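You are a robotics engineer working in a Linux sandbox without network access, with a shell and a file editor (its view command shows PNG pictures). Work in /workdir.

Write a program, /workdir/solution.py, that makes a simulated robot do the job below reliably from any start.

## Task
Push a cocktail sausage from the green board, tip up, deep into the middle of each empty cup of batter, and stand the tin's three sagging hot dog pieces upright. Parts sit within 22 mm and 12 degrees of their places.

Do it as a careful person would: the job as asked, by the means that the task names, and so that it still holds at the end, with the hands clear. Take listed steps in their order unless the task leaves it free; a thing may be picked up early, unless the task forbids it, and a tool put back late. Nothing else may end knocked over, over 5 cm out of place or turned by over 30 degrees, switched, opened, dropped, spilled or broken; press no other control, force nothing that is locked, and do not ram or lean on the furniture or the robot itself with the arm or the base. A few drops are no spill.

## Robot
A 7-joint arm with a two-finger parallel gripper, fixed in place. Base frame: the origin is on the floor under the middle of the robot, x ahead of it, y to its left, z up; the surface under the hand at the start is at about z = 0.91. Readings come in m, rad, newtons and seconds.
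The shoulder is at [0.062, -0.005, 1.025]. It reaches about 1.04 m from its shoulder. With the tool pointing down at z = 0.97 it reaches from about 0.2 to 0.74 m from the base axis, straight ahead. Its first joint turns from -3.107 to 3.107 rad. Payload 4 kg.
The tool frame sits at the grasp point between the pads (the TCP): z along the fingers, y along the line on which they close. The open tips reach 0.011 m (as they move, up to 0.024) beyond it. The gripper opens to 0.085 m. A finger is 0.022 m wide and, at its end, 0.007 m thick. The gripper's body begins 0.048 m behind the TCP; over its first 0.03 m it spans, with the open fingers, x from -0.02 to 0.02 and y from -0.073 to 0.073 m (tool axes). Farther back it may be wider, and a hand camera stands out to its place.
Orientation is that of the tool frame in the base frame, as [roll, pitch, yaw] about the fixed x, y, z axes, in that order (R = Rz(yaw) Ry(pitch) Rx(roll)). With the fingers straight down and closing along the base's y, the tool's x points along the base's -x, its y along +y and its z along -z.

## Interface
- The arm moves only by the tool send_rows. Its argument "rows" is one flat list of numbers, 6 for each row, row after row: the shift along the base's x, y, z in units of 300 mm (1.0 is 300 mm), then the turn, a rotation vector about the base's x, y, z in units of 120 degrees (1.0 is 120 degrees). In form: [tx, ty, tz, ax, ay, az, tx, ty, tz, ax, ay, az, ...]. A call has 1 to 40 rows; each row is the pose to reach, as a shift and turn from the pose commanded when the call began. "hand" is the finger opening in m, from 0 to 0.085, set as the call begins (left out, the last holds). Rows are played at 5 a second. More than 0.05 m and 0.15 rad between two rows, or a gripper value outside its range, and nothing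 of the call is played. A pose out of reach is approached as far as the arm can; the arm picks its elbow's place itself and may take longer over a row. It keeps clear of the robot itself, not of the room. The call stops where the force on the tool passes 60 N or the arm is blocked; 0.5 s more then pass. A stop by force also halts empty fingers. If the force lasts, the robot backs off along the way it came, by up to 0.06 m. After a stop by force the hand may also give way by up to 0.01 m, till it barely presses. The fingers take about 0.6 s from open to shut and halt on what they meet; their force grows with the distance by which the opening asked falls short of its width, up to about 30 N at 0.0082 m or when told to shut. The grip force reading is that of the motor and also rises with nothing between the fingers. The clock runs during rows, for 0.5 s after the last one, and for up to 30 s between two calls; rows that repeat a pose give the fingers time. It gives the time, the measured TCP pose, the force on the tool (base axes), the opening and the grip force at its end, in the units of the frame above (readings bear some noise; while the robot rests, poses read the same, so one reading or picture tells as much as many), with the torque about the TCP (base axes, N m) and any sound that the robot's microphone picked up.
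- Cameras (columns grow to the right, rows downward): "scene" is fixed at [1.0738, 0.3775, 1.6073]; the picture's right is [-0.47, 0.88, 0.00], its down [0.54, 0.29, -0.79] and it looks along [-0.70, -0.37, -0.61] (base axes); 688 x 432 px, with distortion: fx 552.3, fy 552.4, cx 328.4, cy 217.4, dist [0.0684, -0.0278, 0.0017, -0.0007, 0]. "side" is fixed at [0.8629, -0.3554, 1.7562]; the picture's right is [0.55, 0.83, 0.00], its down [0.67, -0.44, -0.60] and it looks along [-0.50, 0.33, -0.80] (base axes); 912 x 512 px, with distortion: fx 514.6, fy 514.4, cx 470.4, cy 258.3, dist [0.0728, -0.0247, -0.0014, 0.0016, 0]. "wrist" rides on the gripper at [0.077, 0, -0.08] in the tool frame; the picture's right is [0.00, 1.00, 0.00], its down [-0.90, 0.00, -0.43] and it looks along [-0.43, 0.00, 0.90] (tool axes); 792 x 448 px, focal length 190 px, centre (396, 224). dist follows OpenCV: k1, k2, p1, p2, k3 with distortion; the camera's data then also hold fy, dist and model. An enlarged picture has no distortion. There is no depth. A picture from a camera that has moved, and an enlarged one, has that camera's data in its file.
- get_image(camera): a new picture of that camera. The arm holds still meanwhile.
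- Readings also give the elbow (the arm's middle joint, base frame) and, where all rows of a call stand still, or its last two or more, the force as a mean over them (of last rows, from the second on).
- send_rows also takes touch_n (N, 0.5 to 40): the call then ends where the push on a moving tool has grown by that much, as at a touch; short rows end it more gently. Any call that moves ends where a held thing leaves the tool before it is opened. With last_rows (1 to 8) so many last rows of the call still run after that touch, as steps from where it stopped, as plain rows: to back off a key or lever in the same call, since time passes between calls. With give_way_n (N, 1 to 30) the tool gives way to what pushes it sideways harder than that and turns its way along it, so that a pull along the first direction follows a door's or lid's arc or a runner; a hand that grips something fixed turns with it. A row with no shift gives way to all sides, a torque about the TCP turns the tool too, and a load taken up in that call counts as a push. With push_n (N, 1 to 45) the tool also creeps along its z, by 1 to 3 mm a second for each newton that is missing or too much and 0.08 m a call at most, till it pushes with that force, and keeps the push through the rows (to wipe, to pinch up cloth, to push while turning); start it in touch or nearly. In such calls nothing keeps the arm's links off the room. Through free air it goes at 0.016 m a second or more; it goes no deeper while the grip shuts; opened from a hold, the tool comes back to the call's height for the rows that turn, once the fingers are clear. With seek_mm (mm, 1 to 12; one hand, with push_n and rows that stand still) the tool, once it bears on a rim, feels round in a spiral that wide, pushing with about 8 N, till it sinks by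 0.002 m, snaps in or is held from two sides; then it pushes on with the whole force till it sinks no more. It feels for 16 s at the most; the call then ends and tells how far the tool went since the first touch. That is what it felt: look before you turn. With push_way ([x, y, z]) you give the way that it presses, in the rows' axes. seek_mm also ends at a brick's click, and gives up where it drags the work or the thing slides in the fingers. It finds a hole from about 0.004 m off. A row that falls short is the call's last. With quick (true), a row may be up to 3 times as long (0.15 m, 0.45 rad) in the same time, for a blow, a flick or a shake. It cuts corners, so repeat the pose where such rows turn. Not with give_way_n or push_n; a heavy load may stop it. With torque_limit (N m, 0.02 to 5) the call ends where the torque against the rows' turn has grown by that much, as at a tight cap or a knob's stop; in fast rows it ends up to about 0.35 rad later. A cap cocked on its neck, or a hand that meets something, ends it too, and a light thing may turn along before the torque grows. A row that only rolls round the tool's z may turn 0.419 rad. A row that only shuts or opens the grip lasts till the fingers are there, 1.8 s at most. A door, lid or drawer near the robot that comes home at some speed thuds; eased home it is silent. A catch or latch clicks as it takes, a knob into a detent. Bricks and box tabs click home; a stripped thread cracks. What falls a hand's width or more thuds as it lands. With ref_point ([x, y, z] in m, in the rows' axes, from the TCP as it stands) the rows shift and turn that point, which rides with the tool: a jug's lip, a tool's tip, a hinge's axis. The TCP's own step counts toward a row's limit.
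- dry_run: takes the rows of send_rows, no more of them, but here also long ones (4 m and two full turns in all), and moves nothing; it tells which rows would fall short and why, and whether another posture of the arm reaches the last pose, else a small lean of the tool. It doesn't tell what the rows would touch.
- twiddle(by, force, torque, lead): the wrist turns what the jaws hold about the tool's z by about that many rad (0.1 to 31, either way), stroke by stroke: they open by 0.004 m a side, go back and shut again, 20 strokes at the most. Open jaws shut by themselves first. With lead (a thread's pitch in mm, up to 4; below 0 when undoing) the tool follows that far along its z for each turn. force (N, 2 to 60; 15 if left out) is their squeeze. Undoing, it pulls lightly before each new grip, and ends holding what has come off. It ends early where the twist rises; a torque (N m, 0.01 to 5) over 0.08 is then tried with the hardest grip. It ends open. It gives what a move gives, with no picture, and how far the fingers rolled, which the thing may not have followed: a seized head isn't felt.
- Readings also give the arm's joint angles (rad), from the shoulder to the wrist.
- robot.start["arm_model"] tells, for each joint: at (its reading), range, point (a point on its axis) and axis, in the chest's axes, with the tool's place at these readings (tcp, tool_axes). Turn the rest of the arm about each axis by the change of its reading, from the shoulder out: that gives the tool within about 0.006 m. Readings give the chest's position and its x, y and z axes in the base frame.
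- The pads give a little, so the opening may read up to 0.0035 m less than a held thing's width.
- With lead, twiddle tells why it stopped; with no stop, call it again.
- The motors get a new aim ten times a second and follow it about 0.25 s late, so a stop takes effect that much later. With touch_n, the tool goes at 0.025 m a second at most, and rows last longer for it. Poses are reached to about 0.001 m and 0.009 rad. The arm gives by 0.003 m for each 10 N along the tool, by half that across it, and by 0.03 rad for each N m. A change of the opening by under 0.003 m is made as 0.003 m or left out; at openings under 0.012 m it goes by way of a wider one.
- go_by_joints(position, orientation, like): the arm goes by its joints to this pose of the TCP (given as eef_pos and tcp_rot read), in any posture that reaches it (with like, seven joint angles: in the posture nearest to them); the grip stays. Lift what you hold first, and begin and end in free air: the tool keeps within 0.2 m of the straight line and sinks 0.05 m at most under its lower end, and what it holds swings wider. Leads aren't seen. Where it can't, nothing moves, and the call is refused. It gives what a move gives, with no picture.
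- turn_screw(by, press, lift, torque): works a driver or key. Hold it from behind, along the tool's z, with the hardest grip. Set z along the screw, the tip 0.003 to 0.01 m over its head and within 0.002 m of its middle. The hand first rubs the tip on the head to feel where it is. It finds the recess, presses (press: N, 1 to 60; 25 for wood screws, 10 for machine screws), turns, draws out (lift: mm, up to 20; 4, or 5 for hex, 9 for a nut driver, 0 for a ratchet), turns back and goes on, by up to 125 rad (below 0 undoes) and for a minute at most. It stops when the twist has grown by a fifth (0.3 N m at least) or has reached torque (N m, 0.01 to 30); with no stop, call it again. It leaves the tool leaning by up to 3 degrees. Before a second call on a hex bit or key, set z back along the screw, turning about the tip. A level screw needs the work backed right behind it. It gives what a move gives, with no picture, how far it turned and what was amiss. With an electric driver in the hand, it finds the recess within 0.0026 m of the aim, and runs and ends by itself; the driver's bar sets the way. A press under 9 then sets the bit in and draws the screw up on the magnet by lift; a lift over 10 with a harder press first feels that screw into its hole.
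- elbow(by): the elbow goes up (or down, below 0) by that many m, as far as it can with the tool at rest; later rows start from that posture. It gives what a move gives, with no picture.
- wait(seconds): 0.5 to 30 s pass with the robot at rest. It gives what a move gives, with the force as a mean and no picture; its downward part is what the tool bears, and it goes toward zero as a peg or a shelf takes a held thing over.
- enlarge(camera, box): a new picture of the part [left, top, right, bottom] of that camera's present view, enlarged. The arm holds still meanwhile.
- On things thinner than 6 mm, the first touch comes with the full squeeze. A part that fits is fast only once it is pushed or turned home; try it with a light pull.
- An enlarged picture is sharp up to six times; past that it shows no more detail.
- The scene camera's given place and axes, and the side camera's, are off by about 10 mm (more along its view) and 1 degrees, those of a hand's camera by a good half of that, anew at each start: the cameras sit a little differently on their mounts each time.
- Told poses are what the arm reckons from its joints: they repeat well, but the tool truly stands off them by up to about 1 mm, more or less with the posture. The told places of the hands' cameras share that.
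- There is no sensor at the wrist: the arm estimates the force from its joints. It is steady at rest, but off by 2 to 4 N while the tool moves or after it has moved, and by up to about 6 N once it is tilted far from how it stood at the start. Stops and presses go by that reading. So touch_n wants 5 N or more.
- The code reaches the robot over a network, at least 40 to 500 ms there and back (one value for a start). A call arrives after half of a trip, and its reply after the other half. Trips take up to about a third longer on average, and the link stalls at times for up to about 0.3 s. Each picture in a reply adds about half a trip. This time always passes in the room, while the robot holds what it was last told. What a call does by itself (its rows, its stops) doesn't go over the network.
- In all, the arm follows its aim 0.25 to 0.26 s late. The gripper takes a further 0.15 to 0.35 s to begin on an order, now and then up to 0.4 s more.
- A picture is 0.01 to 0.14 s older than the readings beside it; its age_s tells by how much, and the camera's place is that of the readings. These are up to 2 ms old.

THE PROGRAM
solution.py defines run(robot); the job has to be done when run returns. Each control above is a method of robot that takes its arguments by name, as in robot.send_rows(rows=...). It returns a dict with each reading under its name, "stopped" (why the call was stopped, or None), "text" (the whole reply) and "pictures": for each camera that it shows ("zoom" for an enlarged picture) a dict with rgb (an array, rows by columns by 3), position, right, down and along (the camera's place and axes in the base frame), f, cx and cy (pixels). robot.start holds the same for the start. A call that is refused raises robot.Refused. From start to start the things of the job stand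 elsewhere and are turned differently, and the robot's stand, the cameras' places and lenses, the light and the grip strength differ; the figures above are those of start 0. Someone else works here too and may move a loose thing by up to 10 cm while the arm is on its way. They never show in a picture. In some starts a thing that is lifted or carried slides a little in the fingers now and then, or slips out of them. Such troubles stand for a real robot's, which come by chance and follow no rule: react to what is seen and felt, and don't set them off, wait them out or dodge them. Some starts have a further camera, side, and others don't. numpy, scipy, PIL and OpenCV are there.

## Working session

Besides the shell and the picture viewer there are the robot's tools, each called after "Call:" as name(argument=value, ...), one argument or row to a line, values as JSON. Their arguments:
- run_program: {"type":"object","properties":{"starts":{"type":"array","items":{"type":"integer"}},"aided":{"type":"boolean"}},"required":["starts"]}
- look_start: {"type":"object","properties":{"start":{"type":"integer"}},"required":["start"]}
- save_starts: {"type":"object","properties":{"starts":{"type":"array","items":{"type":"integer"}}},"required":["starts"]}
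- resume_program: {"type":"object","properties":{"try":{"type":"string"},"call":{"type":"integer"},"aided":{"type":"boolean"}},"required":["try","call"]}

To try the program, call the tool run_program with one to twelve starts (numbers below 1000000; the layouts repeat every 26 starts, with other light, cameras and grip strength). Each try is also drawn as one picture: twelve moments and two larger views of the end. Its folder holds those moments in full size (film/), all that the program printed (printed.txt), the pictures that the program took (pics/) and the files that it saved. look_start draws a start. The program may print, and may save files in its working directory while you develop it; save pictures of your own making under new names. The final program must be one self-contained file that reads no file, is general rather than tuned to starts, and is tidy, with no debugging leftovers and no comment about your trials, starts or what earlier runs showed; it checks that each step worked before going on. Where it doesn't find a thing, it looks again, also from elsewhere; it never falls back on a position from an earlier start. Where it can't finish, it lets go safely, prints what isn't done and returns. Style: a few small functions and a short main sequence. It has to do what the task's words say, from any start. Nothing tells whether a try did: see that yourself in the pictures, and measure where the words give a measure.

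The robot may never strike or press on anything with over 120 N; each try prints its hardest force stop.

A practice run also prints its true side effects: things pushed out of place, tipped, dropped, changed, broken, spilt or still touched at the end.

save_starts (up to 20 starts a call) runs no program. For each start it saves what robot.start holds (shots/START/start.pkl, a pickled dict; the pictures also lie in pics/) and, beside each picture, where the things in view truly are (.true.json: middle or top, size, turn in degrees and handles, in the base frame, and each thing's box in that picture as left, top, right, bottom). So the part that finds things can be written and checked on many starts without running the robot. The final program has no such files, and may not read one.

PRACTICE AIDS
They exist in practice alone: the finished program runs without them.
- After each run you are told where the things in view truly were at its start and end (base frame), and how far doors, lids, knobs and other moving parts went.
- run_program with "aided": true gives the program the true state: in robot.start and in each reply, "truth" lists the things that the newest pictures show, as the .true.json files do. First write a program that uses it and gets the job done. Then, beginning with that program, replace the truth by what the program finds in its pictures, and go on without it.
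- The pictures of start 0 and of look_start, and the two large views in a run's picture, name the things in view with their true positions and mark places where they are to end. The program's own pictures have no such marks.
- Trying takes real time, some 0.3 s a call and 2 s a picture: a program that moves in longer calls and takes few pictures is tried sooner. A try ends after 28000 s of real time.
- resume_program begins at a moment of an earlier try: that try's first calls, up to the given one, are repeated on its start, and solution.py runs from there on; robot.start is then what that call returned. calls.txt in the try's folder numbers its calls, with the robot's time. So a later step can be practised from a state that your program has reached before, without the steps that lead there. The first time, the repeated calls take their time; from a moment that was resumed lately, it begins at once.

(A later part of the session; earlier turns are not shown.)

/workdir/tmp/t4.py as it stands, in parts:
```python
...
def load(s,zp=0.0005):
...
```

View /workdir/tmp/m.png

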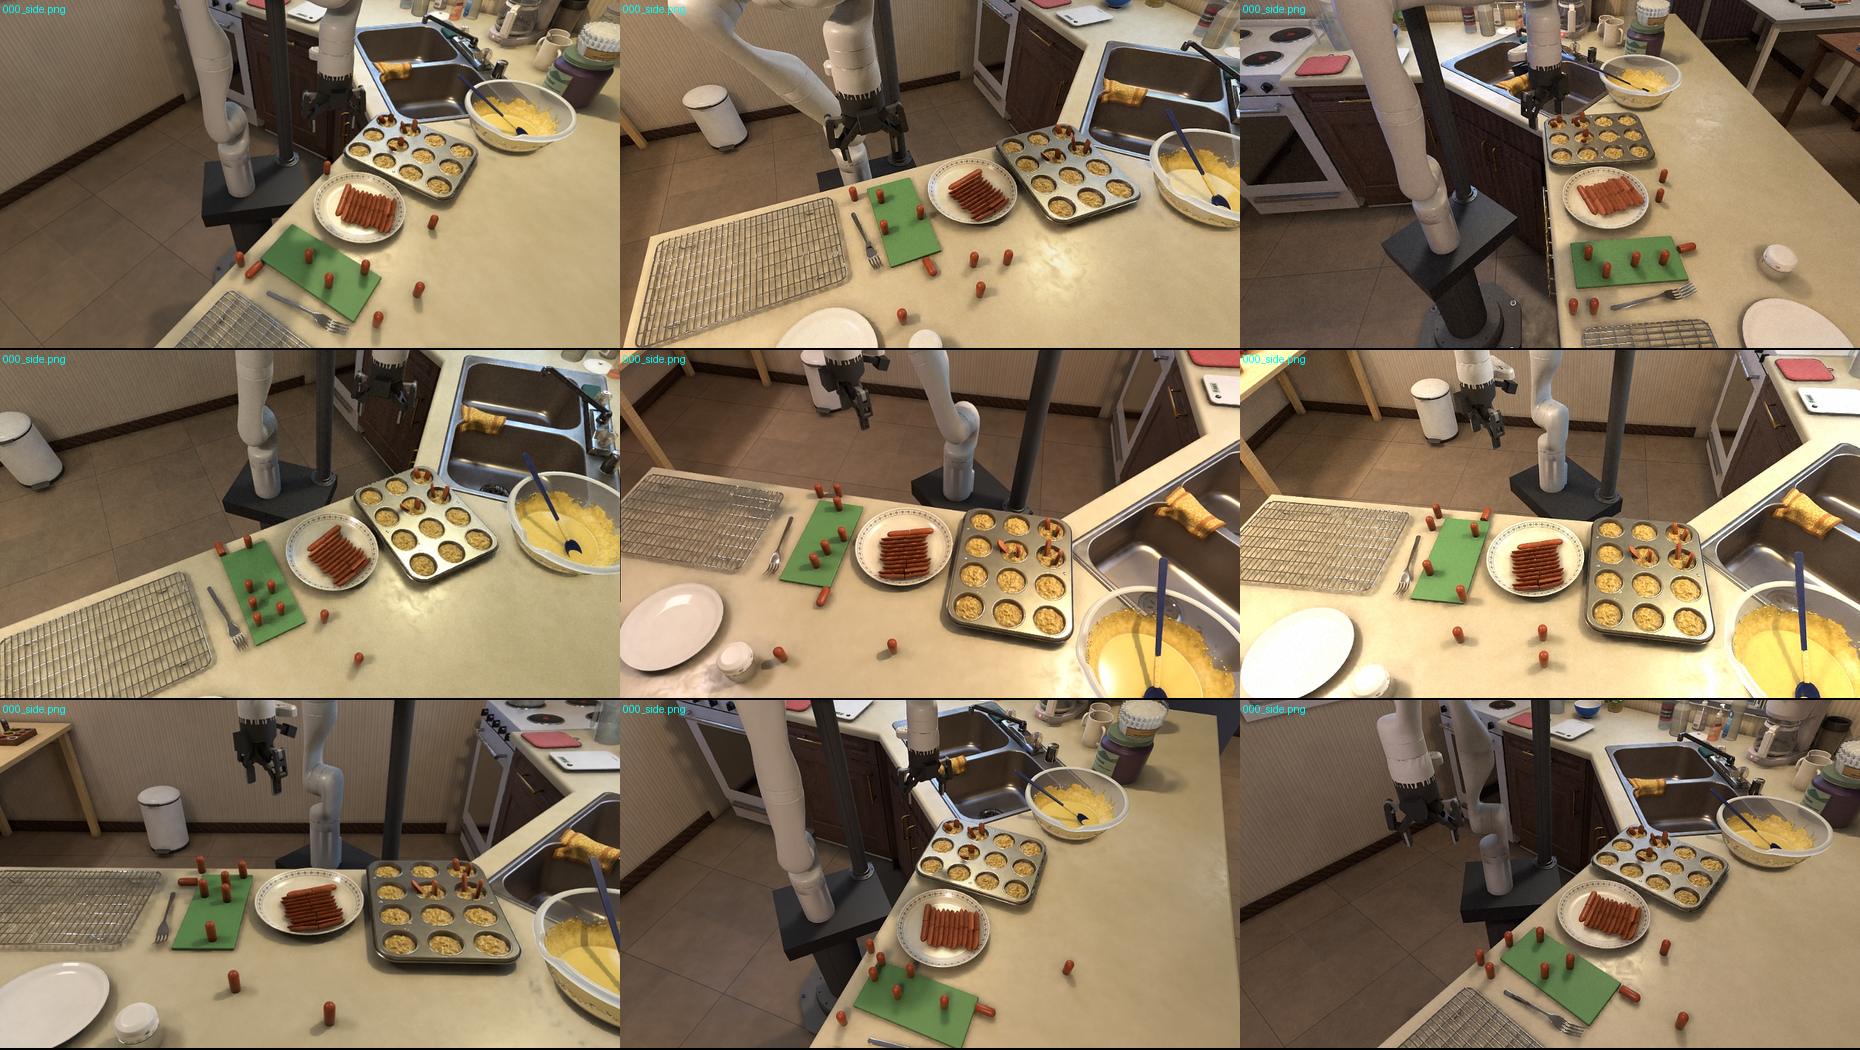

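```bash
cd /workdir && python3 - <<'EOF'
import pickle,numpy as np
s=pickle.load(open('shots/10/start.pkl','rb'))
print(s.keys()); print(s['arm_model']); print(s['text'][:1500])
for k in range(26):
    s=pickle.load(open(f'shots/{k}/start.pkl','rb')); print(k,s['eef_pos'],np.round(s['joint angles'],1),s['chest position'])
EOF
cat runs/005_start0/printed.txt | cut -c1-260 | head -60; cat runs/005_start0/calls.txt | head -30
```

```text
dict_keys(['stopped', 'text', 'time', 'eef_pos', 'tcp_rot', 'contact_force', 'torque', 'gripper_width', 'grasp_force', 'joint angles', 'elbow', 'chest position', 'chest axes', 'pictures', 'arm_model'])
{'at': [2.0169, -0.47944, 1.20916, 1.42995, 0.46635, 1.86192, 2.43596], 'range': [[-3.05433, 3.05433], [-2.19911, 2.19911], [-3.05433, 3.05433], [0.03491, 2.53073], [-3.05433, 3.05433], [-2.04204, 2.04204], [-3.05433, 3.05433]], 'point': [[0.06, 0.0, -0.1284], [0.0648, 0.0023, 0.0], [0.1125, -0.0825, 0.1867], [0.15, -0.1662, 0.3761], [0.2977, -0.0329, 0.4385], [0.3749, 0.0331, 0.4688], [0.3745, 0.0332, 0.3013]], 'axis': [[0.0, 0.0, 1.0], [-0.9021, -0.4314, 0.0], [-0.199, 0.4161, -0.8873], [-0.6772, 0.5961, 0.4314], [-0.7293, -0.6215, -0.2861], [-0.6488, 0.761, 0.0007], [0.0012, 0.0001, 1.0]], 'slides': [False, False, False, False, False, False, False], 'tcp': [0.3744, 0.0332, 0.1593], 'tool_axes': [[-1.0, -0.0003, 0.0012], [-0.0003, 1.0, -0.0001], [-0.0012, -0.0001, -1.0]]}
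time: 0.0
eef_pos: [0.3744, 0.0332, 1.1841]
tcp_rot: [3.142, -0.002, -3.142]
contact_force: [0.0, 0.0, 0.0]
torque: [0.0, 0.0, 0.0]
gripper_width: 0.0851
grasp_force: 0.0
joint angles: [2.018, -0.48, 1.21, 1.429, 0.466, 1.862, 2.436]
elbow: [0.1501, -0.1658, 1.401]
chest position: [0.0001, -0.0001, 1.0248]
chest axes: [[1.0, 0.0, 0.0], [0.0, 1.0, 0.0], [0.0, 0.0, 1.0]]
0 [0.333, 0.1744, 1.1416] [ 0.4  0.  -0.2  1.5  0.   1.6  2.6] [0.0001, -0.0, 1.0249]
1 [0.4294, -0.1645, 1.1406] [-0.1  0.2  0.5  1.3 -0.1  1.6 -2.6] [-0.0001, -0.0001, 1.0248]
2 [0.2931, 0.2356, 1.1953] [0.8 0.1 0.  1.3 0.  1.8 2.4] [-0.0, -0.0001, 1.0248]
3 [0.3763, 0.0203, 1.1408] [ 1.9 -0.5  1.2  1.6  0.4  1.7  2.5] [0.0, -0.0, 1.0247]
4 [0.1355, 0.351, 1.1409] [1.4 0.1 0.  1.4 0.  1.6 1.8] [0.0002, 0.0001, 1.0247]
5 [0.2678, 0.264, 1.1409] [ 0.9  0.1 -0.   1.5  0.   1.6  2.2] [-0.0002, 0.0003, 1.0249]
6 [0.3767, 0.2635, 1.1414] [ 0.7  0.2 -0.   1.3  0.   1.6  2.4] [-0.0001, -0.0, 1.0248]
7 [0.0929, 0.3647, 1.1411] [1.5 0.1 0.  1.4 0.  1.6 1.7] [-0.0002, 0.0001, 1.0249]
8 [0.3653, 0.0906, 1.1796] [ 2.1 -0.4  1.3  1.4  0.4  1.8  2.4] [0.0, 0.0, 1.0249]
9 [0.2553, 0.2766, 1.1413] [ 0.9  0.1 -0.   1.5  0.   1.6  2.2] [0.0002, 0.0, 1.0248]
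10 [0.3744, 0.0332, 1.1841] [ 2.  -0.5  1.2  1.4  0.5  1.9  2.4] [0.0001, -0.0001, 1.0248]
11 [0.1495, 0.3449, 1.2019] [ 1.6  0.1  0.3  1.2 -0.   1.8  1.9] [0.0, -0.0001, 1.0249]
12 [0.272, 0.26, 1.1634] [ 0.9  0.1 -0.   1.4  0.   1.7  2.3] [0.0001, 0.0001, 1.0247]
13 [0.1517, 0.3436, 1.2023] [ 1.4  0.1  0.1  1.2 -0.   1.8  1.9] [0.0001, -0.0, 1.0248]
14 [0.1031, 0.3619, 1.185] [ 1.4  0.1 -0.   1.3  0.   1.7  1.7] [0.0, -0.0001, 1.0248]
15 [0.2232, 0.3029, 1.1939] [ 1.1  0.1  0.   1.3 -0.   1.8  2.1] [-0.0001, 0.0001, 1.0248]
16 [0.376, 0.0173, 1.186] [ 2.  -0.5  1.2  1.4  0.5  1.9  2.4] [0.0, -0.0, 1.025]
17 [0.3547, 0.1253, 1.1413] [ 0.1  0.  -0.3  1.5  0.   1.6  2.7] [-0.0, -0.0001, 1.0247]
18 [0.3355, 0.1699, 1.1409] [ 0.4  0.  -0.2  1.5  0.   1.6  2.6] [-0.0001, -0.0001, 1.0247]
19 [0.3579, 0.1145, 1.1406] [ 0.1  0.  -0.2  1.5  0.   1.6  2.8] [-0.0001, 0.0, 1.0247]
20 [0.3794, 0.2587, 1.1687] [ 0.7  0.2 -0.   1.2  0.   1.7  2.5] [-0.0002, -0.0001, 1.0248]
21 [0.1272, 0.354, 1.2018] [ 1.4  0.1  0.1  1.2 -0.   1.8  1.8] [-0.0, -0.0001, 1.0248]
22 [0.118, 0.3572, 1.1414] [ 1.4  0.1 -0.   1.4  0.   1.6  1.7] [0.0, -0.0002, 1.0247]
23 [0.3641, -0.0966, 1.1765] [-0.1  0.   0.2  1.4 -0.   1.7 -2.8] [-0.0001, -0.0, 1.0246]
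24 [0.3068, -0.2179, 1.2279] [-0.5  0.1  0.3  1.2 -0.   1.9 -2.4] [0.0001, -0.0, 1.0248]
25 [0.279, -0.2517, 1.1413] [-0.9  0.   0.   1.5  0.   1.6 -2.3] [0.0, -0.0003, 1.0248]
t 3.5 p [ 0.5194 -0.1644  1.0248] err [ 0.4 -0.4 -0.2] ang 0.2 F [0.2, 0.9, -1.0] w 0.0451 0.0  []
t 4.6 p [ 0.5186 -0.1628  0.9663] err [-0.4  1.2 -0.7] ang 0.2 F [0.0, -0.5, -0.7] w 0.0451 0.1  []
t 6.3 p [ 0.5194 -0.1651  0.9675] err [ 0.4 -1.1  0.5] ang 0.0 F [0.1, 0.0, -0.2] w 0.0245 0.0  []
t 7.8 p [ 0.5188 -0.1639  0.9674] err [-0.2  0.1  0.4] ang 0.0 F [0.3, -0.1, -0.6] w 0.0211 0.1  []
t 9.2 p [ 0.5188 -0.1641  0.9672] err [-0.2 -0.1  0.2] ang 0.5 F [0.7, -0.1, -0.1] w 0.0197 3.0  []
t 10.7 p [ 0.5189 -0.1641  0.9672] err [-0.1 -0.1  0.2] ang 0.1 F [0.1, 0.2, 1.8] w 0.0192 11.7  []
t 12.0 p [ 0.5191 -0.1634  1.0347] err [ 0.1  0.6 -0.3] ang 0.4 F [-0.2, 0.1, -1.1] w 0.0192 11.4  []
t 14.9 p [0.5405 0.2214 1.0172] err [ 0.5 -0.6 -0.8] ang 0.2 F [-1.0, -1.2, -0.6] w 0.0192 10.9  []
    {'centre': [0.54, 0.222, 0.992], 'size': [0.02, 0.02, 0.046], 'yaw': -10.0, 'tilt': 1, 'foot_top_z': [0.969, 1.015]}
t 16.4 p [0.5398 0.2225 0.9904] err [-0.2  0.5  0.4] ang 0.3 F [-0.3, -0.7, -0.3] w 0.0192 11.4  []
t 17.7 p [0.5391 0.2217 0.9853] err [-0.9 -0.3  0.3] ang 0.2 F [0.6, 0.7, -0.8] w 0.0192 11.3  []
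t 18.9 p [0.5408 0.2226 0.98  ] err [0.8 0.6 0. ] ang 0.2 F [-0.8, 0.7, -0.1] w 0.0192 11.0  []
    {'centre': [0.541, 0.222, 0.954], 'size': [0.02, 0.02, 0.046], 'yaw': -10.0, 'tilt': 1, 'foot_top_z': [0.931, 0.977]}
t 20.4 p [0.5399 0.2221 0.9749] err [-0.1  0.1 -0.1] ang 0.5 F [-0.4, 0.2, 0.4] w 0.0192 11.9  []
t 21.6 p [0.5403 0.2214 0.9702] err [ 0.3 -0.6  0.2] ang 0.2 F [-0.6, 0.0, 1.0] w 0.0192 11.5  []
    {'centre': [0.541, 0.222, 0.944], 'size': [0.02, 0.02, 0.046], 'yaw': -10.0, 'tilt': 1, 'foot_top_z': [0.921, 0.967]}
t 23.1 p [0.5398 0.2226 0.9658] err [-0.2  0.6 -0.2] ang 0.2 F [-0.8, 0.2, 0.7] w 0.0192 11.9  []
t 24.4 p [0.5393 0.2218 0.9636] err [-0.7 -0.2  0.6] ang 0.4 F [-0.5, -0.3, 0.3] w 0.0192 10.9  []
t 25.6 p [0.5405 0.2222 0.9604] err [0.5 0.2 0.4] ang 0.1 F [-0.8, -0.7, 2.4] w 0.0192 11.7  []
    {'centre': [0.541, 0.222, 0.935], 'size': [0.02, 0.02, 0.046], 'yaw': -10.0, 'tilt': 0, 'foot_top_z': [0.912, 0.958]}
t 27.1 p [0.5403 0.2221 0.9604] err [0.3 0.1 2.4] ang 0.1 F [0.2, -0.3, 5.4] w 0.0192 12.3  []
t 28.3 p [0.5402 0.2223 0.9602] err [0.2 0.3 4.2] ang 0.2 F [-0.5, -1.1, 13.5] w 0.0192 11.2  []
    {'centre': [0.541, 0.222, 0.935], 'size': [0.02, 0.02, 0.046], 'yaw': -10.0, 'tilt': 0, 'foot_top_z': [0.912, 0.958]}
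t 30.2 p [0.5408 0.2187 0.9515] err [ 0.8 -3.3 -6.5] ang 0.4 F [0.0, -3.2, 4.1] w 0.0353 0.0  []
    {'centre': [0.541, 0.222, 0.936], 'size': [0.02, 0.02, 0.046], 'yaw': -10.0, 'tilt': 2, 'foot_top_z': [0.912, 0.959]}
t 31.6 p [0.538  0.2247 1.0306] err [-2.   2.7 -1.4] ang 0.2 F [-0.5, 0.1, -0.6] w 0.0353 0.0  []
    {'centre': [0.541, 0.223, 0.936], 'size': [0.02, 0.02, 0.046], 'yaw': -10.0, 'tilt': 1, 'foot_top_z': [0.913, 0.959]}
    {'centre': [0.541, 0.223, 0.936], 'size': [0.02, 0.02, 0.046], 'yaw': -10.0, 'tilt': 1, 'foot_top_z': [0.913, 0.959]}
1 3.5 s send_rows
2 4.6 s send_rows
3 4.7 s get_image
4 6.3 s send_rows
5 7.8 s send_rows
6 9.2 s send_rows
7 10.7 s send_rows
8 10.9 s enlarge
9 12.0 s send_rows
10 12.2 s get_image
11 12.4 s enlarge
12 14.9 s send_rows
13 15.1 s get_image
14 16.4 s send_rows
15 17.7 s send_rows
16 18.9 s send_rows
17 19.1 s get_image
18 20.4 s send_rows
19 21.6 s send_rows
20 21.8 s get_image
21 23.1 s send_rows
22 24.4 s send_rows
23 25.6 s send_rows
24 25.8 s get_image
25 27.1 s send_rows
26 28.3 s send_rows
27 28.5 s get_image
28 28.7 s enlarge
29 30.2 s send_rows
30 30.4 s get_image
```

Create /workdir/tmp/sol.py:
```python
"""Plants a cocktail sausage in each empty cup of batter and stands the hot dog pieces upright.

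Things are found with the wrist camera, by their outlines in pictures from several sides. Poses are
4 x 4 matrices in the base frame. A sausage's or piece's pose sits at its tip, with z toward the tip.
"""
from collections import namedtuple
from functools import cached_property
from itertools import product

import cv2
import numpy as np
from scipy import ndimage
from scipy.optimize import least_squares
from scipy.spatial.transform import Rotation

UP = np.array([0.0, 0.0, 1.0])
COUNTER, CUP_FLOOR, BOARD, BATTER, RIM = 0.910, 0.912, 0.919, 0.938, 0.941  # heights
CARRY_HEIGHT, LOOK_HEIGHT = 1.032, 1.2  # of a carried tip, of the camera
TIN_HALF_SIZE, CUP_RADIUS = np.array([0.172, 0.138]), 0.0345
CUPS = np.array([[0.0838 * i, 0.0866 * j, 0] for i in (1.5, 0.5, -0.5, -1.5) for j in (-1, 0, 1)])
LENGTH, WIDTH, THICKNESS = 0.046, 0.020, 0.009  # of a sausage; a piece is half as thick
SHOULDER, UPPER_ARM, FOREARM, HAND = np.array([0.06, 0, 1.025]), 0.4208, 0.3143, 0.3095
CAMERA, FINGERTIP = np.array([0.077, 0, -0.08]), 0.0235  # in the tool frame
CAMERA_AXES = np.array([[0, 1, 0], [-0.9023, 0, -0.431], [-0.431, 0, 0.9023]]).T
FOCAL, CENTRE = 190, np.array([396, 224])

Body = namedtuple("Body", "pose shape")
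Grip = namedtuple("Grip", "pose width cost")


class Mishap(Exception):
    """A step did not work out."""


# Geometry

def turn(vector):
    return Rotation.from_rotvec(vector).as_matrix()


def frame(position=0, axes=np.eye(3)):
    pose = np.eye(4)
    pose[:3, 3], pose[:3, :3] = position, axes
    return pose


def apply(pose, points):
    return points @ pose[:3, :3].T + pose[:3, 3]


def heading(angle):
    return np.array([np.cos(angle), np.sin(angle), 0])


def azimuth(vector):
    return np.arctan2(vector[1], vector[0])


def wrap(angle):
    return (angle + np.pi) % (2 * np.pi) - np.pi


def apart(a, b):
    """Level distance."""
    return np.linalg.norm(a[..., :2] - b[..., :2], axis=-1)


def swing(a, b):
    """The shortest rotation vector from one direction to another."""
    normal = np.cross(a, b)
    sine = np.linalg.norm(normal)
    return normal * np.arctan2(sine, a @ b) / max(sine, 1e-12)


def tilt(pose):
    return np.degrees(np.arccos(np.clip(pose[2, 2], -1, 1)))


def pointing(tip, axis):
    """The pose of a body along this axis, with its y level."""
    return frame(tip, turn(UP * azimuth(axis)) @ turn([0, np.arccos(np.clip(axis[2], -1, 1)), 0]))


def middle(pose):
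    return apply(pose, -UP * LENGTH / 2)


def grid(low, high, step):
    ticks = [np.arange(a, b + 1e-9, step, dtype=np.float32) for a, b in zip(low, high)]
    return np.stack(np.meshgrid(*ticks, indexing="ij"), -1)


def surface(section):
    """Points on a round-nosed rod of this cross-section."""
    nose = np.linspace(0, np.pi / 2, 8)
    rings = [*zip(np.sin(nose), 0.012 * (np.cos(nose) - 1)), *product([1], np.linspace(-0.016, -LENGTH, 8))]
    return np.array([[scale * x, scale * y, z] for scale, z in rings for x, y in section])


CIRCLE = 0.0097 * np.array([heading(a)[:2] for a in np.radians(np.arange(0, 360, 15))])
SAUSAGE = surface(CIRCLE)
PIECE = surface(CIRCLE[:13] * [1, 0.9]) - [0, THICKNESS / 2, 0]


# The arm

def tool_axes(yaw, lean):
    """Fingers down with the camera toward yaw, then tipped by a level rotation vector."""
    return turn(lean) @ turn(UP * yaw) @ np.diag([1.0, -1, -1])


def joints(pose):
    """The joint angles for a tool pose, with the elbow on top."""
    wrist = apply(pose, -UP * HAND) - SHOULDER
    elbow = np.arccos(np.clip((wrist @ wrist - UPPER_ARM**2 - FOREARM**2) / (2 * UPPER_ARM * FOREARM), -1, 1))
    shoulder = (np.arctan2(np.hypot(*wrist[:2]), wrist[2])
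                - np.arctan2(FOREARM * np.sin(elbow), UPPER_ARM + FOREARM * np.cos(elbow)))
    hand = (turn(UP * azimuth(wrist)) @ turn([0, shoulder + elbow, 0])).T @ pose[:3, :3] * [-1, -1, 1]
    return np.array([azimuth(wrist), shoulder, 0, elbow, -azimuth(hand[:, 2]),
                     np.arccos(np.clip(hand[2, 2], -1, 1)), -np.arctan2(hand[2, 1], -hand[2, 0])])


def reachable(pose):
    """Whether the arm takes this pose clear of its limits and singularities."""
    q = joints(pose)
    return (0.5 < q[3] < 2.42 and np.cos(q[4]) * np.sin(q[5]) > 0.2 and q[5] < 1.98 and abs(q[6]) < 2.6
            and apart(apply(pose, -UP * HAND), SHOULDER) > 0.13)


def route(start, end, step=0.04, pivot=np.zeros(3)):
    """Tool poses that take the pivot along a straight line without winding up the wrist."""
    def coordinates(pose):
        lean = swing(-UP, pose[:3, 2])
        ahead = joints(pose)[0]
        return np.r_[apply(pose, pivot), ahead + wrap(azimuth(turn(-lean) @ pose[:3, 0]) - ahead), lean]

    a, b = coordinates(start), coordinates(end)
    angle = abs(b[3] - a[3]) + np.linalg.norm(b[4:] - a[4:])
    count = int(max(np.linalg.norm(b[:3] - a[:3]) / step, angle / min(0.1, 15 * step))) + 1
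    return [frame(c[:3], tool_axes(c[3], c[4:])) @ frame(-pivot) for c in np.linspace(a, b, count + 1)[1:]]


def beyond_hand(x, y):
    """Whether the wrist camera sees past the hand in this direction."""
    return y < 0.11 + 0.9 * np.maximum(0, abs(x) - 0.47)


def directions(pose, target, size):
    """Where the wrist camera at a tool pose has the corners of a region, per unit of focal length."""
    corners = target + np.array([size, size, min(size, 0.04)]) * np.r_[np.eye(3), -np.eye(3)]
    seen = (apply(np.linalg.inv(pose), corners) - CAMERA) @ CAMERA_AXES
    return seen[:, :2] / seen[:, 2:]


def viewpoint(target, size, side, yaw=0.0):
    """A tool pose from which the wrist camera sees a region from about that side."""
    ahead = azimuth(target - SHOULDER)
    wanted = np.r_[target[:2], LOOK_HEIGHT + max(0, size - 0.08)] + 0.2 * heading(ahead + side)
    for pull, lean in product(sorted(np.arange(-0.3, 0.5, 0.02), key=abs), np.arange(-0.2, 1, 0.1)):
        axes = tool_axes(ahead + yaw, lean * np.cross(heading(ahead), UP))
        pose = frame(wanted - pull * heading(ahead) - axes @ CAMERA, axes)
        x, y = directions(pose, target, size).T
        if beyond_hand(x, y).all() and y.min() > -1 and reachable(pose):
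            return pose
    raise Mishap("something is out of the camera's reach")


class Arm:
    def __init__(self, robot):
        self.robot, self.reply = robot, robot.start
        self.aim = self.pose

    @property
    def pose(self):
        return frame(self.reply["eef_pos"], Rotation.from_euler("xyz", self.reply["tcp_rot"]).as_matrix())

    def play(self, poses, **options):
        """Goes through the poses and tells whether it got to their end."""
        for first in range(0, len(poses), 20):
            part = poses[first:first + 20]
            rows = [np.r_[(pose - self.aim)[:3, 3] / 0.3,
                          Rotation.from_matrix(pose[:3, :3] @ self.aim[:3, :3].T).as_rotvec() / np.radians(120)]
                    for pose in part]
            self.reply = self.robot.send_rows(rows=np.concatenate(rows).tolist(), **options)
            self.aim = self.pose if self.reply["stopped"] else part[-1]
            if self.reply["stopped"]:
                return False
        return True

    def move(self, pose, step=0.04, pivot=np.zeros(3), **options):
        """Moves through free air."""
        if not self.play(route(self.aim, pose, step, pivot) + [pose] * 2, **options):
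            raise Mishap(self.reply["stopped"])
        if np.linalg.norm((self.pose - pose)[:3, 3]) > 0.005:
            self.aim = self.pose
            raise Mishap("the arm fell short")

    def feel(self, pose, step=0.004, pivot=np.zeros(3)):
        """Moves slowly, as far as the pose or a touch; tells whether it got there."""
        return self.play(route(self.aim, pose, step, pivot) + [pose], touch_n=7)

    def rise(self, height):
        """Lifts the tool to at least this height, drawing it in as far as its reach requires."""
        if self.aim[2, 3] < height - 0.005:
            inward = -heading(azimuth(self.aim[:3, 3] - SHOULDER))
            ends = [frame(UP * (height - self.aim[2, 3]) + pull * inward) @ self.aim for pull in np.arange(0, 0.2, 0.01)]
            self.move(next(filter(reachable, ends), ends[0]))

    def fly(self, pose):
        """Goes to a pose high above the counter and takes the elbow-on-top posture there."""
        self.rise(1.09)
        try:
            self.reply = self.robot.go_by_joints(
                position=pose[:3, 3].tolist(), like=joints(pose).tolist(),
                orientation=Rotation.from_matrix(pose[:3, :3]).as_euler("xyz").tolist())
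            self.aim = self.pose if self.reply["stopped"] else pose
        except self.robot.Refused:
            pass
        self.move(pose)

    def set_hand(self, opening):
        self.play([self.aim] * 5, hand=opening)

    def holds(self, width):
        return abs(self.reply["gripper_width"] - width) < 0.0027 and self.reply["grasp_force"] > 3

    def picture(self, target=None, size=0.0):
        """The wrist camera's whole picture, or the part around a target, enlarged."""
        if target is None:
            return self.robot.get_image(camera="wrist")["pictures"]["wrist"]
        pixels = np.clip(directions(self.pose, target, size) * FOCAL + CENTRE, 0, 2 * CENTRE).astype(int)
        box = [*pixels.min(0).tolist(), *pixels.max(0).tolist()]
        return self.robot.enlarge(camera="wrist", box=box)["pictures"]["zoom"]

    def look(self, target, size, side, yaw=0.0):
        self.fly(viewpoint(target, size, side, yaw))
        return self.picture(target, size)


# Seeing

class View:
    """A wrist picture, with the counter's colour and the camera's seat on its mount allowed for."""

    def __init__(self, picture, white, mount):
        self.picture = picture
        self.colour = np.log(cv2.GaussianBlur(picture["rgb"].astype(np.float32), (0, 0), 0.7) + 8) - white
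        self.redness = self.colour @ np.float32([1, -1.25, 0.25])
        self.focal, self.centre = picture["f"], np.array([picture["cx"], picture["cy"]]) - 0.5
        self.clear = beyond_hand(*((np.indices(self.redness.shape).T[..., ::-1] - self.centre) / self.focal).T)
        self.seat(mount)

    def seat(self, mount):
        told = np.array([self.picture[key] for key in ("right", "down", "along")]).T
        self.axes, self.eye = told @ turn(mount[:3]), self.picture["position"] + told @ mount[3:]

    def project(self, points):
        seen = (points - self.eye) @ self.axes
        return seen[..., :2] / np.maximum(seen[..., 2:], 1e-3) * self.focal + self.centre

    def pixel_size(self, point):
        return np.linalg.norm(point - self.eye) / self.focal

    def sample(self, image, points):
        """An image's values at a grid of points in the room; NaN where they are out of sight."""
        pixels = self.project(points).astype(np.float32).reshape(len(points), -1, 2)
        image = np.where(self.clear, image, np.nan).astype(np.float32)
        return cv2.remap(image, pixels, None, cv2.INTER_LINEAR, borderValue=np.nan).reshape(points.shape[:-1])

    @cached_property
    def edge_distance(self):
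        meat = ndimage.binary_fill_holes(self.redness > 0.17).astype(np.uint8)
        inside, outside = (cv2.distanceTransform(mask, cv2.DIST_L2, 5) - 0.5 for mask in (meat, 1 - meat))
        return cv2.GaussianBlur(np.where(meat, -inside, outside), (0, 0), 1)

    def off_meat(self, points, slack=0.0):
        """How many millimetres the points appear outside the outline of the meat."""
        scale = 1000 * self.pixel_size(points[0])
        pixels = self.project(points) + slack / scale
        return scale * ndimage.map_coordinates(self.edge_distance, pixels.T[::-1], order=1, mode="nearest")

    def outline(self, body, floor):
        """Evenly spaced points of a body's shape that make up its outline above a floor."""
        pixels = self.project(apply(body.pose, body.shape)).astype(np.float32)
        hull = cv2.convexHull(pixels, returnPoints=False)[:, 0]
        hull = np.r_[hull, hull[0]]
        along = np.r_[0, np.cumsum(np.linalg.norm(np.diff(pixels[hull], axis=0), axis=1))]
        spaced = np.linspace(0, along[-1], 60, endpoint=False)
        points = np.array([np.interp(spaced, along, column) for column in body.shape[hull].T]).T
        heights = apply(body.pose, points)[:, 2]
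        return points[heights >= min(floor, np.percentile(heights, 80))]

    def shows(self, body):
        return np.mean(self.off_meat(apply(body.pose, body.shape[body.shape[:, 2] > -0.018])) < 1.5) > 0.9


def counter_colour(views):
    colours = np.concatenate([view.colour[view.clear][::7] for view in views])
    brightness = colours.sum(1)
    return np.median(colours[brightness > np.percentile(brightness, 60)], 0)


def tin_pose(tin):
    return frame([tin[0], tin[1], RIM], turn(UP * tin[2]))


def search_tin(views, plane, step):
    """The x, y and turn at which the pattern of cups best fits round patches of batter, and how well."""
    radius = np.linalg.norm(grid([-0.044] * 2, [0.044] * 2, step), axis=-1)
    batter, metal = radius < 0.024, (radius > 0.035) & (radius < 0.044)
    total = count = 0
    for view in views:
        yellow = view.sample((view.colour @ [0, 1, -1] > 0.25) & (view.redness > -0.2), plane)
        seen = cv2.erode(np.isfinite(yellow).astype(np.uint8), np.ones((13, 13)))
        contrast = cv2.filter2D(np.nan_to_num(yellow), -1, batter / batter.sum() - metal / metal.sum())
        total, count = total + seen * (contrast - 0.35), count + seen
    likeness, found = total / np.maximum(count, 1), []
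    for yaw in np.radians(np.arange(-90, 90, 2)):
        shifts = np.round(CUPS @ turn(UP * yaw).T / step).astype(int)
        score = sum(np.roll(likeness, -shift[:2], (0, 1)) for shift in shifts)
        found.append((np.r_[plane.reshape(-1, 3)[score.argmax(), :2], yaw], score.max()))
    return max(found, key=lambda match: match[1])


def sight_rims(view, cups):
    """The cups whose rims show near their expected places, each with the pixel of its middle."""
    offsets = grid([-0.04] * 2, [0.04] * 2, 0.001) @ np.array([1, 1j])
    ring = np.exp(-0.5 * ((abs(offsets) - CUP_RADIUS) / 0.0013) ** 2)
    kernel = ring / ring.sum() * np.exp(2j * np.angle(offsets))
    span, sightings = np.array([0.054, 0.054, 0]), []
    for index, cup in enumerate(cups):
        patch = grid(cup - span, cup + span, 0.001)[:, :, 0]
        grey = view.sample(view.colour.mean(2), patch)
        if np.isnan(grey).mean() > 0.15:
            continue
        dx, dy = np.gradient(grey)
        edges = np.nan_to_num((dx + 1j * dy) ** 2 / (dx**2 + dy**2 + 0.03**2))
        score = sum(cv2.filter2D(part(edges).astype(np.float32), -1, part(kernel).copy())
                    for part in (np.real, np.imag))[40:-40, 40:-40]
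        if score.max() > 0.2:
            peak = np.maximum(score - 0.8 * score.max(), 0)
            sightings.append((index, view.project(np.einsum("ij,ijk", peak, patch[40:-40, 40:-40]) / peak.sum())))
    return sightings


def rim_errors(view, cups, sightings):
    return np.reshape([(view.project(cups[i]) - pixel) * view.pixel_size(cups[i]) for i, pixel in sightings], (-1, 2))


def fit_tin(views, tin, mount):
    """Refines the tin's place together with the camera's seat on its mount."""
    def misfit(x):
        for view in views:
            view.seat(x[3:])
        errors = [rim_errors(view, apply(tin_pose(x), CUPS), seen) for view, seen in zip(views, sightings)]
        return np.r_[np.concatenate(errors).ravel() / 0.0005, x[3:6] / 0.01, x[6:] / 0.005]

    unknowns = np.r_[tin, mount]
    for _ in range(2):
        sightings = [sight_rims(view, apply(tin_pose(unknowns), CUPS)) for view in views]
        unknowns = least_squares(misfit, unknowns, loss="soft_l1", x_scale=0.01).x
    if sum(map(len, sightings)) < 24 or np.median(abs(misfit(unknowns))) > 2:
        raise Mishap("the tin's cups can't be made out")
    return unknowns[:3], unknowns[3:]


def find_board(views, plane):
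    """Points on the largest green patch."""
    samples = np.array([view.sample(view.redness, plane) for view in views])
    labels, count = ndimage.label(ndimage.binary_fill_holes((samples < -0.25).sum(0) > 0.4 * np.isfinite(samples).sum(0)))
    if not count:
        raise Mishap("the green board is not to be seen")
    return plane[labels == 1 + np.bincount(labels.ravel())[1:].argmax()]


def carve(views, low, high, step, level):
    """Clumps of points that look like meat from all sides."""
    points = grid(low, high, step)
    red = seen = deep_red = 0
    for view in views:
        redness = view.sample(view.redness, points)
        red, deep_red, seen = red + (redness > level), deep_red + (redness > 0.35), seen + np.isfinite(redness)
    labels, count = ndimage.label((red >= 2) & (red >= 0.8 * seen))
    sizes = np.bincount(labels.ravel()) * step**3
    cores = np.unique(labels[(deep_red >= 2) & (deep_red >= 0.6 * seen)])
    return [points[labels == k].astype(float) for k in cores if k and sizes[k] > 6e-7]


def fit_body(views, body, floor):
    """Moves a body till its outline lies on that of the meat; returns the misfit (mm) and the body."""
    def nudged(x):
        return frame(body.pose[:3, 3] + x[:3] / 1000, turn(x[3:6] / 20) @ body.pose[:3, :3])

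    def misfit(x):
        pose = nudged(x)
        return np.concatenate([view.off_meat(apply(pose, outline), slack)
                               for view, outline, slack in zip(views, outlines, x[6:].reshape(-1, 2))])

    x = np.zeros(6 + 2 * len(views))
    for scale in (3, 1.5, 0.7, 0.4):
        outlines = [view.outline(body, floor) for view in views]
        prior = np.r_[np.full(6, 0.02), np.full(2 * len(views), scale)]
        for _ in range(4):
            error = misfit(x)
            slopes = np.array([(misfit(x + dx) - error) / 0.1 for dx in 0.1 * np.eye(len(x))])
            weighted = slopes / (1 + (error / scale) ** 2)
            x -= np.linalg.solve(weighted @ slopes.T + np.diag(prior + 0.3), weighted @ error + prior * x)
        body, x[:6] = Body(nudged(x), body.shape), 0
    return np.minimum(abs(misfit(x)), 2).mean(), body


def guesses(clump, shape):
    """Poses from which to start fitting a body to a clump."""
    centre = clump.mean(0)
    axis = np.linalg.svd(clump - centre, full_matrices=False)[2][0]
    axis *= np.copysign(1, axis[2])
    axes = [axis, UP] + [-axis] * (shape is SAUSAGE and axis[2] < 0.7)
    spins = [0] if shape is SAUSAGE else np.radians([0, 90, 180, 270])
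    return [pointing(centre + way * ((clump - centre) @ way).max(), way) @ frame(0, turn(UP * spin))
            for way, spin in product(axes, spins)]


def distinct(fits):
    """The well-fitting bodies, best first, without those that overlap a better one."""
    bodies = []
    for error, body in sorted(fits, key=lambda fit: fit[0]):
        neck = apply(body.pose, -UP * 0.01)
        spines = [apply(other.pose, np.outer(np.linspace(0, -LENGTH, 12), UP)) for other in bodies]
        if error < 0.9 and all(np.linalg.norm(spine - neck, axis=1).min() > 0.008 for spine in spines):
            bodies.append(body)
    return bodies


class Scene:
    """What is known of the counter: the tin, the board, and the meat as clumps of points."""

    def __init__(self, arm):
        self.arm, self.white, self.mount = arm, 0, np.zeros(6)
        self.tin, self.board, self.meat, self.piece_cups = None, None, [], None

    @property
    def cups(self):
        return apply(tin_pose(self.tin), CUPS)

    def view(self, picture):
        return View(picture, self.white, self.mount)

    def on_tin(self, points):
        return (abs(apply(np.linalg.inv(tin_pose(self.tin)), points)[..., :2]) < TIN_HALF_SIZE).all(-1)

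    def empty_cups(self):
        meat = np.concatenate([np.zeros((0, 3)), *self.meat])
        return [i for i, cup in enumerate(self.cups) if np.sum(apart(meat, cup) < 0.025) < 10]

    def loose(self):
        """The middles of the sausage-sized clumps outside the cups, the tallest first."""
        clumps = [clump for clump in self.meat if 30 < len(clump) < 900 and not self.on_tin(clump.mean(0))]
        return [clump.mean(0) for clump in sorted(clumps, key=lambda clump: -clump[:, 2].max())]

    def survey(self, shift=0.0):
        """Looks over the whole counter."""
        pictures = []
        for bearing, radius in zip(shift + np.array([-0.4, -0.1, 0.25, 0.55, 0.9, 1.2]), [0.42, 0.62] * 3):
            axes = tool_axes(bearing, 1.75 * (radius - 0.42) * np.cross(heading(bearing), UP))
            self.arm.fly(frame(SHOULDER + radius * heading(bearing) + 0.255 * UP - axes @ CAMERA, axes))
            pictures.append(self.arm.picture())
        self.white = counter_colour([View(picture, 0, self.mount) for picture in pictures])
        low, high, step = (-0.3, -0.6), (1.0, 0.95), 0.004
        plane = grid([*low, 0], [*high, 0], step)[:, :, 0]
        self.measure_tin(*search_tin([self.view(picture) for picture in pictures], plane + UP * BATTER, step))
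        views = [self.view(picture) for picture in pictures]
        self.board = find_board(views, plane + UP * BOARD)
        self.meat = carve(views, [*low, COUNTER + step], [*high, 0.98], step, 0.25)
        if self.piece_cups is None:
            self.piece_cups = [i for i in range(len(CUPS)) if i not in self.empty_cups()]

    def measure_tin(self, tin, score):
        if score < 2:
            raise Mishap("the tin is not to be seen")
        if self.tin is not None:
            tin[2] = self.tin[2] + wrap(2 * (tin[2] - self.tin[2])) / 2
        pictures = [self.arm.look(tin_pose(tin)[:3, 3], 0.16, side, yaw)
                    for side, yaw in ((0, 0), (1.5, 1.5), (np.pi, 0), (-1.5, -1.5))]
        self.tin, self.mount = fit_tin([self.view(picture) for picture in pictures], tin, self.mount)

    def tin_in_place(self):
        view = self.view(self.arm.picture())
        errors = np.linalg.norm(rim_errors(view, self.cups, sight_rims(view, self.cups)), axis=1)
        return np.sum(errors < 0.003) > len(errors) / 2

    def examine(self, spot, shape, expected=()):
        """Looks at a spot from several sides; returns the bodies there, the nearest first."""
        sides = [0, 2.1, -2.1] if shape is SAUSAGE else [0, 1.25, 2.5, -2.5, -1.25]
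        views = [self.view(self.arm.look(spot, 0.05, side)) for side in sides]
        floor = BATTER if self.on_tin(spot) else COUNTER
        clumps = carve(views, [*spot[:2] - 0.05, floor + 0.004], [*spot[:2] + 0.05, 0.99], 0.0015, 0.17)
        starts = [pose for clump in clumps for pose in guesses(clump, shape)] + list(expected)
        bodies = distinct([fit_body(views, Body(pose, shape), floor) for pose in starts])
        return sorted(bodies, key=lambda body: apart(middle(body.pose), spot))

    def forget(self, spot, radius):
        self.meat = [clump for clump in self.meat if apart(clump.mean(0), spot) > radius]

    def obstacles(self, spot, bodies=()):
        """Points around a spot that the hand has to keep off: the tin's top, the board and the meat."""
        top = apply(tin_pose(self.tin), grid([*-TIN_HALF_SIZE, 0], [*TIN_HALF_SIZE, 0], 0.003).reshape(-1, 3))
        top = top[apart(top[:, None], self.cups).min(1) > CUP_RADIUS - 0.002]
        meat = np.concatenate([np.zeros((0, 3)), *self.meat, *(apply(body.pose, body.shape) for body in bodies)])
        return [points[apart(points, spot) < 0.2] for points in (np.r_[top, self.board], meat)]


# Planning

def grip_pose(depth, pitch, spin=0.0, aside=0.0, ahead=0.0):
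    """The tool's pose in a body's frame, with the fingertips this deep below the body's tip."""
    axes = turn(UP * spin) @ turn([0, pitch, 0]) @ np.diag([1.0, -1, -1])
    return frame(-UP * depth, axes) @ frame([aside, 0, ahead - FINGERTIP])


def sausage_grips():
    for pitch in np.radians(np.arange(-110, 111, 10)):
        ahead = (0.0075 - 0.011 * abs(np.cos(pitch))) / abs(np.sin(pitch)) if abs(pitch) > 0.8 else 0
        yield Grip(grip_pose(0.02, pitch, ahead=ahead), WIDTH, 2 * pitch**2)


def piece_grips():
    for quarter, pitch, aside, depth in product(range(4), np.radians([-30, -15, 0, 15, 30]),
                                                (-0.007, -0.004, 0, 0.004, 0.007), (0.014, 0.018)):
        by_edges = quarter % 2
        cost = 0.3 * by_edges + pitch**2 + (aside / 0.012) ** 2 + 80 * (0.018 - depth)
        yield Grip(grip_pose(depth, pitch, quarter * np.pi / 2, aside), WIDTH if by_edges else THICKNESS, cost)


def hand_boxes(opening):
    """The hand's parts as least x, greatest x, half-width and foremost z; each extends backward."""
    return np.array([[-0.011, 0.011, opening / 2 + 0.007, FINGERTIP], [-0.009, 0.009, opening / 2 + 0.014, 0.018],
                     [-0.02, 0.02, opening / 2 + 0.03, -0.01], [-0.02, 0.02, 0.073, -0.048],
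                     [-0.06, 0.04, 0.04, -0.066], [0, 0.1, 0.018, -0.07], [-0.048, 0.078, 0.048, -0.125]])


def pose_cost(pose, opening, obstacles):
    """How poor a place this is for the hand; infinite if it is out of reach or would touch something."""
    if not (reachable(pose) and reachable(pose @ frame(-UP * 0.05)) and reachable(frame(UP * 0.07) @ pose)):
        return np.inf
    x0, x1, half, front = hand_boxes(opening).T[..., None]
    lowest = pose[2, 3] + np.minimum(x0 * pose[2, 0], x1 * pose[2, 0]) - half * abs(pose[2, 1]) + front * pose[2, 2]
    gaps = [lowest.min() - COUNTER]
    for points in obstacles:
        x, y, z = apply(np.linalg.inv(pose), points).T
        outside = [np.maximum(x0 - x, x - x1), abs(y) - half, z - front]
        gaps.append(np.sqrt(sum(np.maximum(part, 0) ** 2 for part in outside).min(initial=1)))
    if min(gaps) < 0.001:
        return np.inf
    return sum(3 * np.exp(-gap / 0.004) for gap in gaps) + 0.05 * joints(pose)[6] ** 2 + (1 + pose[2, 2])


def spun(pose):
    return [pose @ frame(0, turn(UP * angle)) for angle in np.radians(np.arange(0, 360, 15))]


def best_pose(grip, options, play, obstacles):
    """Of some body poses, each with a cost of its own, the one where this grip fits best, and the cost."""
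    costs = [extra + pose_cost(pose @ grip.pose, grip.width + play, obstacles) for pose, extra in options]
    return min(costs), options[int(np.argmin(costs))][0]


def plan(grips, starts, start_obstacles, goals, goal_obstacles, play):
    """The best grip for taking a body from a start to a goal, with its tool poses there; None if none fits."""
    best, least = None, np.inf
    for grip in sorted(grips, key=lambda grip: grip.cost):
        if grip.cost < least:
            start_cost, start = best_pose(grip, starts, play, start_obstacles)
            if grip.cost + start_cost < least:
                goal_cost, goal = best_pose(grip, goals, play / 2, goal_obstacles)
                if grip.cost + start_cost + goal_cost < least:
                    best, least = (grip, start, goal), grip.cost + start_cost + goal_cost
    return best


def cup_goals(scene, cup):
    """Upright poses on a cup's floor; the camera is best kept over the tin, away from what stands around it."""
    poses = spun(frame([*scene.cups[cup][:2], CUP_FLOOR + LENGTH + 0.001]))
    return [(pose, 20 * max(0, apart(apply(pose, CAMERA), scene.tin) - 0.17)) for pose in poses]


def board_goals(scene, lying):
    centre = scene.board.mean(0)
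    along = np.linalg.svd(scene.board - centre, full_matrices=False)[2][0]
    spots = [centre + offset * along for offset in (0, -0.06, 0.06)]
    if not lying:
        return [(pose, 0) for spot in spots for pose in spun(frame(spot + UP * LENGTH))]
    ways = [(spot, heading(azimuth(spot - SHOULDER) + side)) for spot in spots for side in (-2.0, 2.0)]
    return [(pose, 0) for spot, way in ways for pose in spun(pointing(spot + UP * WIDTH / 2 + way * LENGTH / 2, way))[::12]]


def upright_goals(pose, cup):
    """A leaning body's pose after turning upright about its part in the batter, with small shifts."""
    length = np.clip((pose[2, 3] - 0.928) / pose[2, 2], 0.025, 0.045)
    pivot = apply(pose, -UP * length)
    axes = turn(swing(pose[:3, 2], UP)) @ pose[:3, :3]
    shifts = [np.zeros(3)] + [size * heading(angle) for size in (0.003, 0.006) for angle in np.arange(8) * np.pi / 4]
    return [(frame(pivot + shift + UP * (length - 0.005), axes),
             100 * np.linalg.norm(shift) + 300 * max(0, apart(pivot + shift, cup) - 0.016)) for shift in shifts]


# Handling

def take(scene, body, grip, pose, play):
    """Closes the fingers on a body, after a last look that it is still there."""
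    arm = scene.arm
    arm.move(frame(UP * 0.03) @ pose @ frame(-UP * 0.05), hand=grip.width + play)
    arm.move(pose @ frame(-UP * 0.05))
    if not scene.view(arm.picture(body.pose[:3, 3], 0.03)).shows(body):
        raise Mishap("it is no longer where it was seen")
    if not arm.feel(pose):
        raise Mishap("the fingers met something")
    arm.set_hand(grip.width - 0.005)
    if not arm.holds(grip.width):
        raise Mishap("the grip missed")


def let_go(arm, opening):
    arm.set_hand(opening)
    arm.move(arm.aim @ frame(-UP * 0.05), step=0.01)


def carry(arm, grip, goal):
    """Carries the held sausage low over the counter till it hangs above its goal."""
    def raised(body_pose):
        return frame(UP * (CARRY_HEIGHT - LENGTH * (1 - body_pose[2, 2]) / 2 - body_pose[2, 3])) @ body_pose @ grip.pose

    tip = np.linalg.inv(grip.pose)
    arm.move(raised(arm.aim @ tip), step=0.02)
    arm.move(raised(goal), step=0.03, pivot=tip[:3, 3])
    if not arm.holds(grip.width):
        raise Mishap("the sausage slipped out")


def lower(arm, grip, goal):
    arm.move(frame(UP * 0.04) @ goal @ grip.pose, step=0.015)
    arm.feel(goal @ grip.pose, step=0.003)
    let_go(arm, grip.width + 0.012)


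def move_sausage(scene, body, cup):
    """Moves a sausage into the cup or, failing a grip for that, onto the board; returns where it went."""
    spot, play = middle(body.pose), 0.016
    starts = [(pose, 0) for pose in spun(body.pose)]
    stages = [board_goals(scene, lying=False), board_goals(scene, lying=True)]
    for goals in [cup_goals(scene, cup)] * bool(tilt(body.pose) < 45) + stages:
        obstacles = scene.obstacles(middle(goals[0][0]))
        found = plan(sausage_grips(), starts, scene.obstacles(spot), goals, obstacles, play)
        if found:
            break
    else:
        raise Mishap("no grip fits a sausage")
    grip, start, goal = found
    take(scene, body, grip, start @ grip.pose, play)
    carry(scene.arm, grip, goal)
    if scene.on_tin(goal[:3, 3]) and not scene.tin_in_place():
        scene.survey()
        goal = best_pose(grip, cup_goals(scene, cup), play / 2, scene.obstacles(scene.cups[cup]))[1]
        scene.arm.move(frame(UP * 0.12) @ goal @ grip.pose)
    lower(scene.arm, grip, goal)
    return goal


def straighten(scene, body, others, cup):
    """Turns a body in the batter upright and pushes it to the cup's floor; returns its new pose."""
    arm, play = scene.arm, 0.01
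    obstacles = scene.obstacles(cup, others)
    round_body = body.shape is SAUSAGE
    for pose in spun(body.pose)[::3] if round_body else [body.pose]:
        found = plan(sausage_grips() if round_body else piece_grips(), [(pose, 0)], obstacles,
                     upright_goals(pose, cup), obstacles, play)
        if found:
            break
    else:
        raise Mishap("no grip fits a leaning piece")
    grip, start, goal = found
    take(scene, body, grip, start @ grip.pose, play)
    arm.feel(goal @ grip.pose, pivot=apply(np.linalg.inv(grip.pose), -UP * 0.035))
    arm.feel(frame(UP * (CUP_FLOOR + LENGTH + 0.002 - goal[2, 3])) @ goal @ grip.pose, step=0.0015)
    arm.play([frame(UP * 0.001) @ arm.pose])
    end = arm.pose @ np.linalg.inv(grip.pose)
    let_go(arm, grip.width + play / 2)
    return end


def tend(scene, index, expected=()):
    """Checks what stands in a cup and sets right what leans or sticks out; tells whether all is well."""
    cup = scene.cups[index]
    shape, limit = (PIECE, 12) if index in scene.piece_cups else (SAUSAGE, 8)
    for _ in range(5):
        bodies = [body for body in scene.examine(cup, shape, expected)
                  if apart(apply(body.pose, -UP * 0.04), cup) < CUP_RADIUS]
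        if not bodies:
            return False
        scene.forget(cup, 0.042)
        worst, *others = sorted(bodies, key=lambda body: -tilt(body.pose))
        if tilt(worst.pose) < limit and (shape is PIECE or worst.pose[2, 3] < CUP_FLOOR + LENGTH + 0.006):
            scene.meat += [apply(body.pose, body.shape) for body in bodies]
            return True
        expected = [straighten(scene, worst, others, cup)] + [body.pose for body in others]
    return False


def plant(scene, spot, cup):
    """Brings the sausage at a spot into a cup; one that lies is first stood up on the board."""
    for _ in range(4):
        bodies = scene.examine(spot, SAUSAGE)
        if not bodies or apart(middle(bodies[0].pose), spot) > 0.03:
            raise Mishap("a sausage is not where it was seen")
        body = bodies[0]
        if tilt(body.pose) < 25 and not scene.on_tin(spot):
            body = Body(frame(apply(body.pose, -UP * 0.012) + UP * 0.012), SAUSAGE)
        scene.forget(middle(body.pose), 0.015)
        goal = move_sausage(scene, body, cup)
        spot = middle(goal)
        if scene.on_tin(spot):
            if not tend(scene, cup, [goal]):
                raise Mishap("the sausage doesn't stand in its cup")
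            return
    raise Mishap("a sausage won't stand up")


def recover(arm):
    """Lets go and draws the hand back along its own axis."""
    try:
        if arm.aim[2, 3] < 1.02:
            let_go(arm, min(0.085, arm.reply["gripper_width"] + 0.008))
    except Mishap:
        pass


def run(robot):
    arm = Arm(robot)
    scene = Scene(arm)
    for attempt in range(8):
        try:
            scene.survey(shift=0.15 * (attempt % 3 - 1) * bool(attempt))
            for spot, cup in zip(scene.loose(), scene.empty_cups()):
                plant(scene, spot, cup)
            if all([tend(scene, cup) for cup in scene.piece_cups]) and not scene.empty_cups():
                print("Done.")
                break
        except (Mishap, robot.Refused) as mishap:
            print("Looking again:", mishap)
            recover(arm)
    else:
        print("Not done.")
    arm.rise(1.15)
```

```text
New file created successfully at /workdir/tmp/sol.py
```

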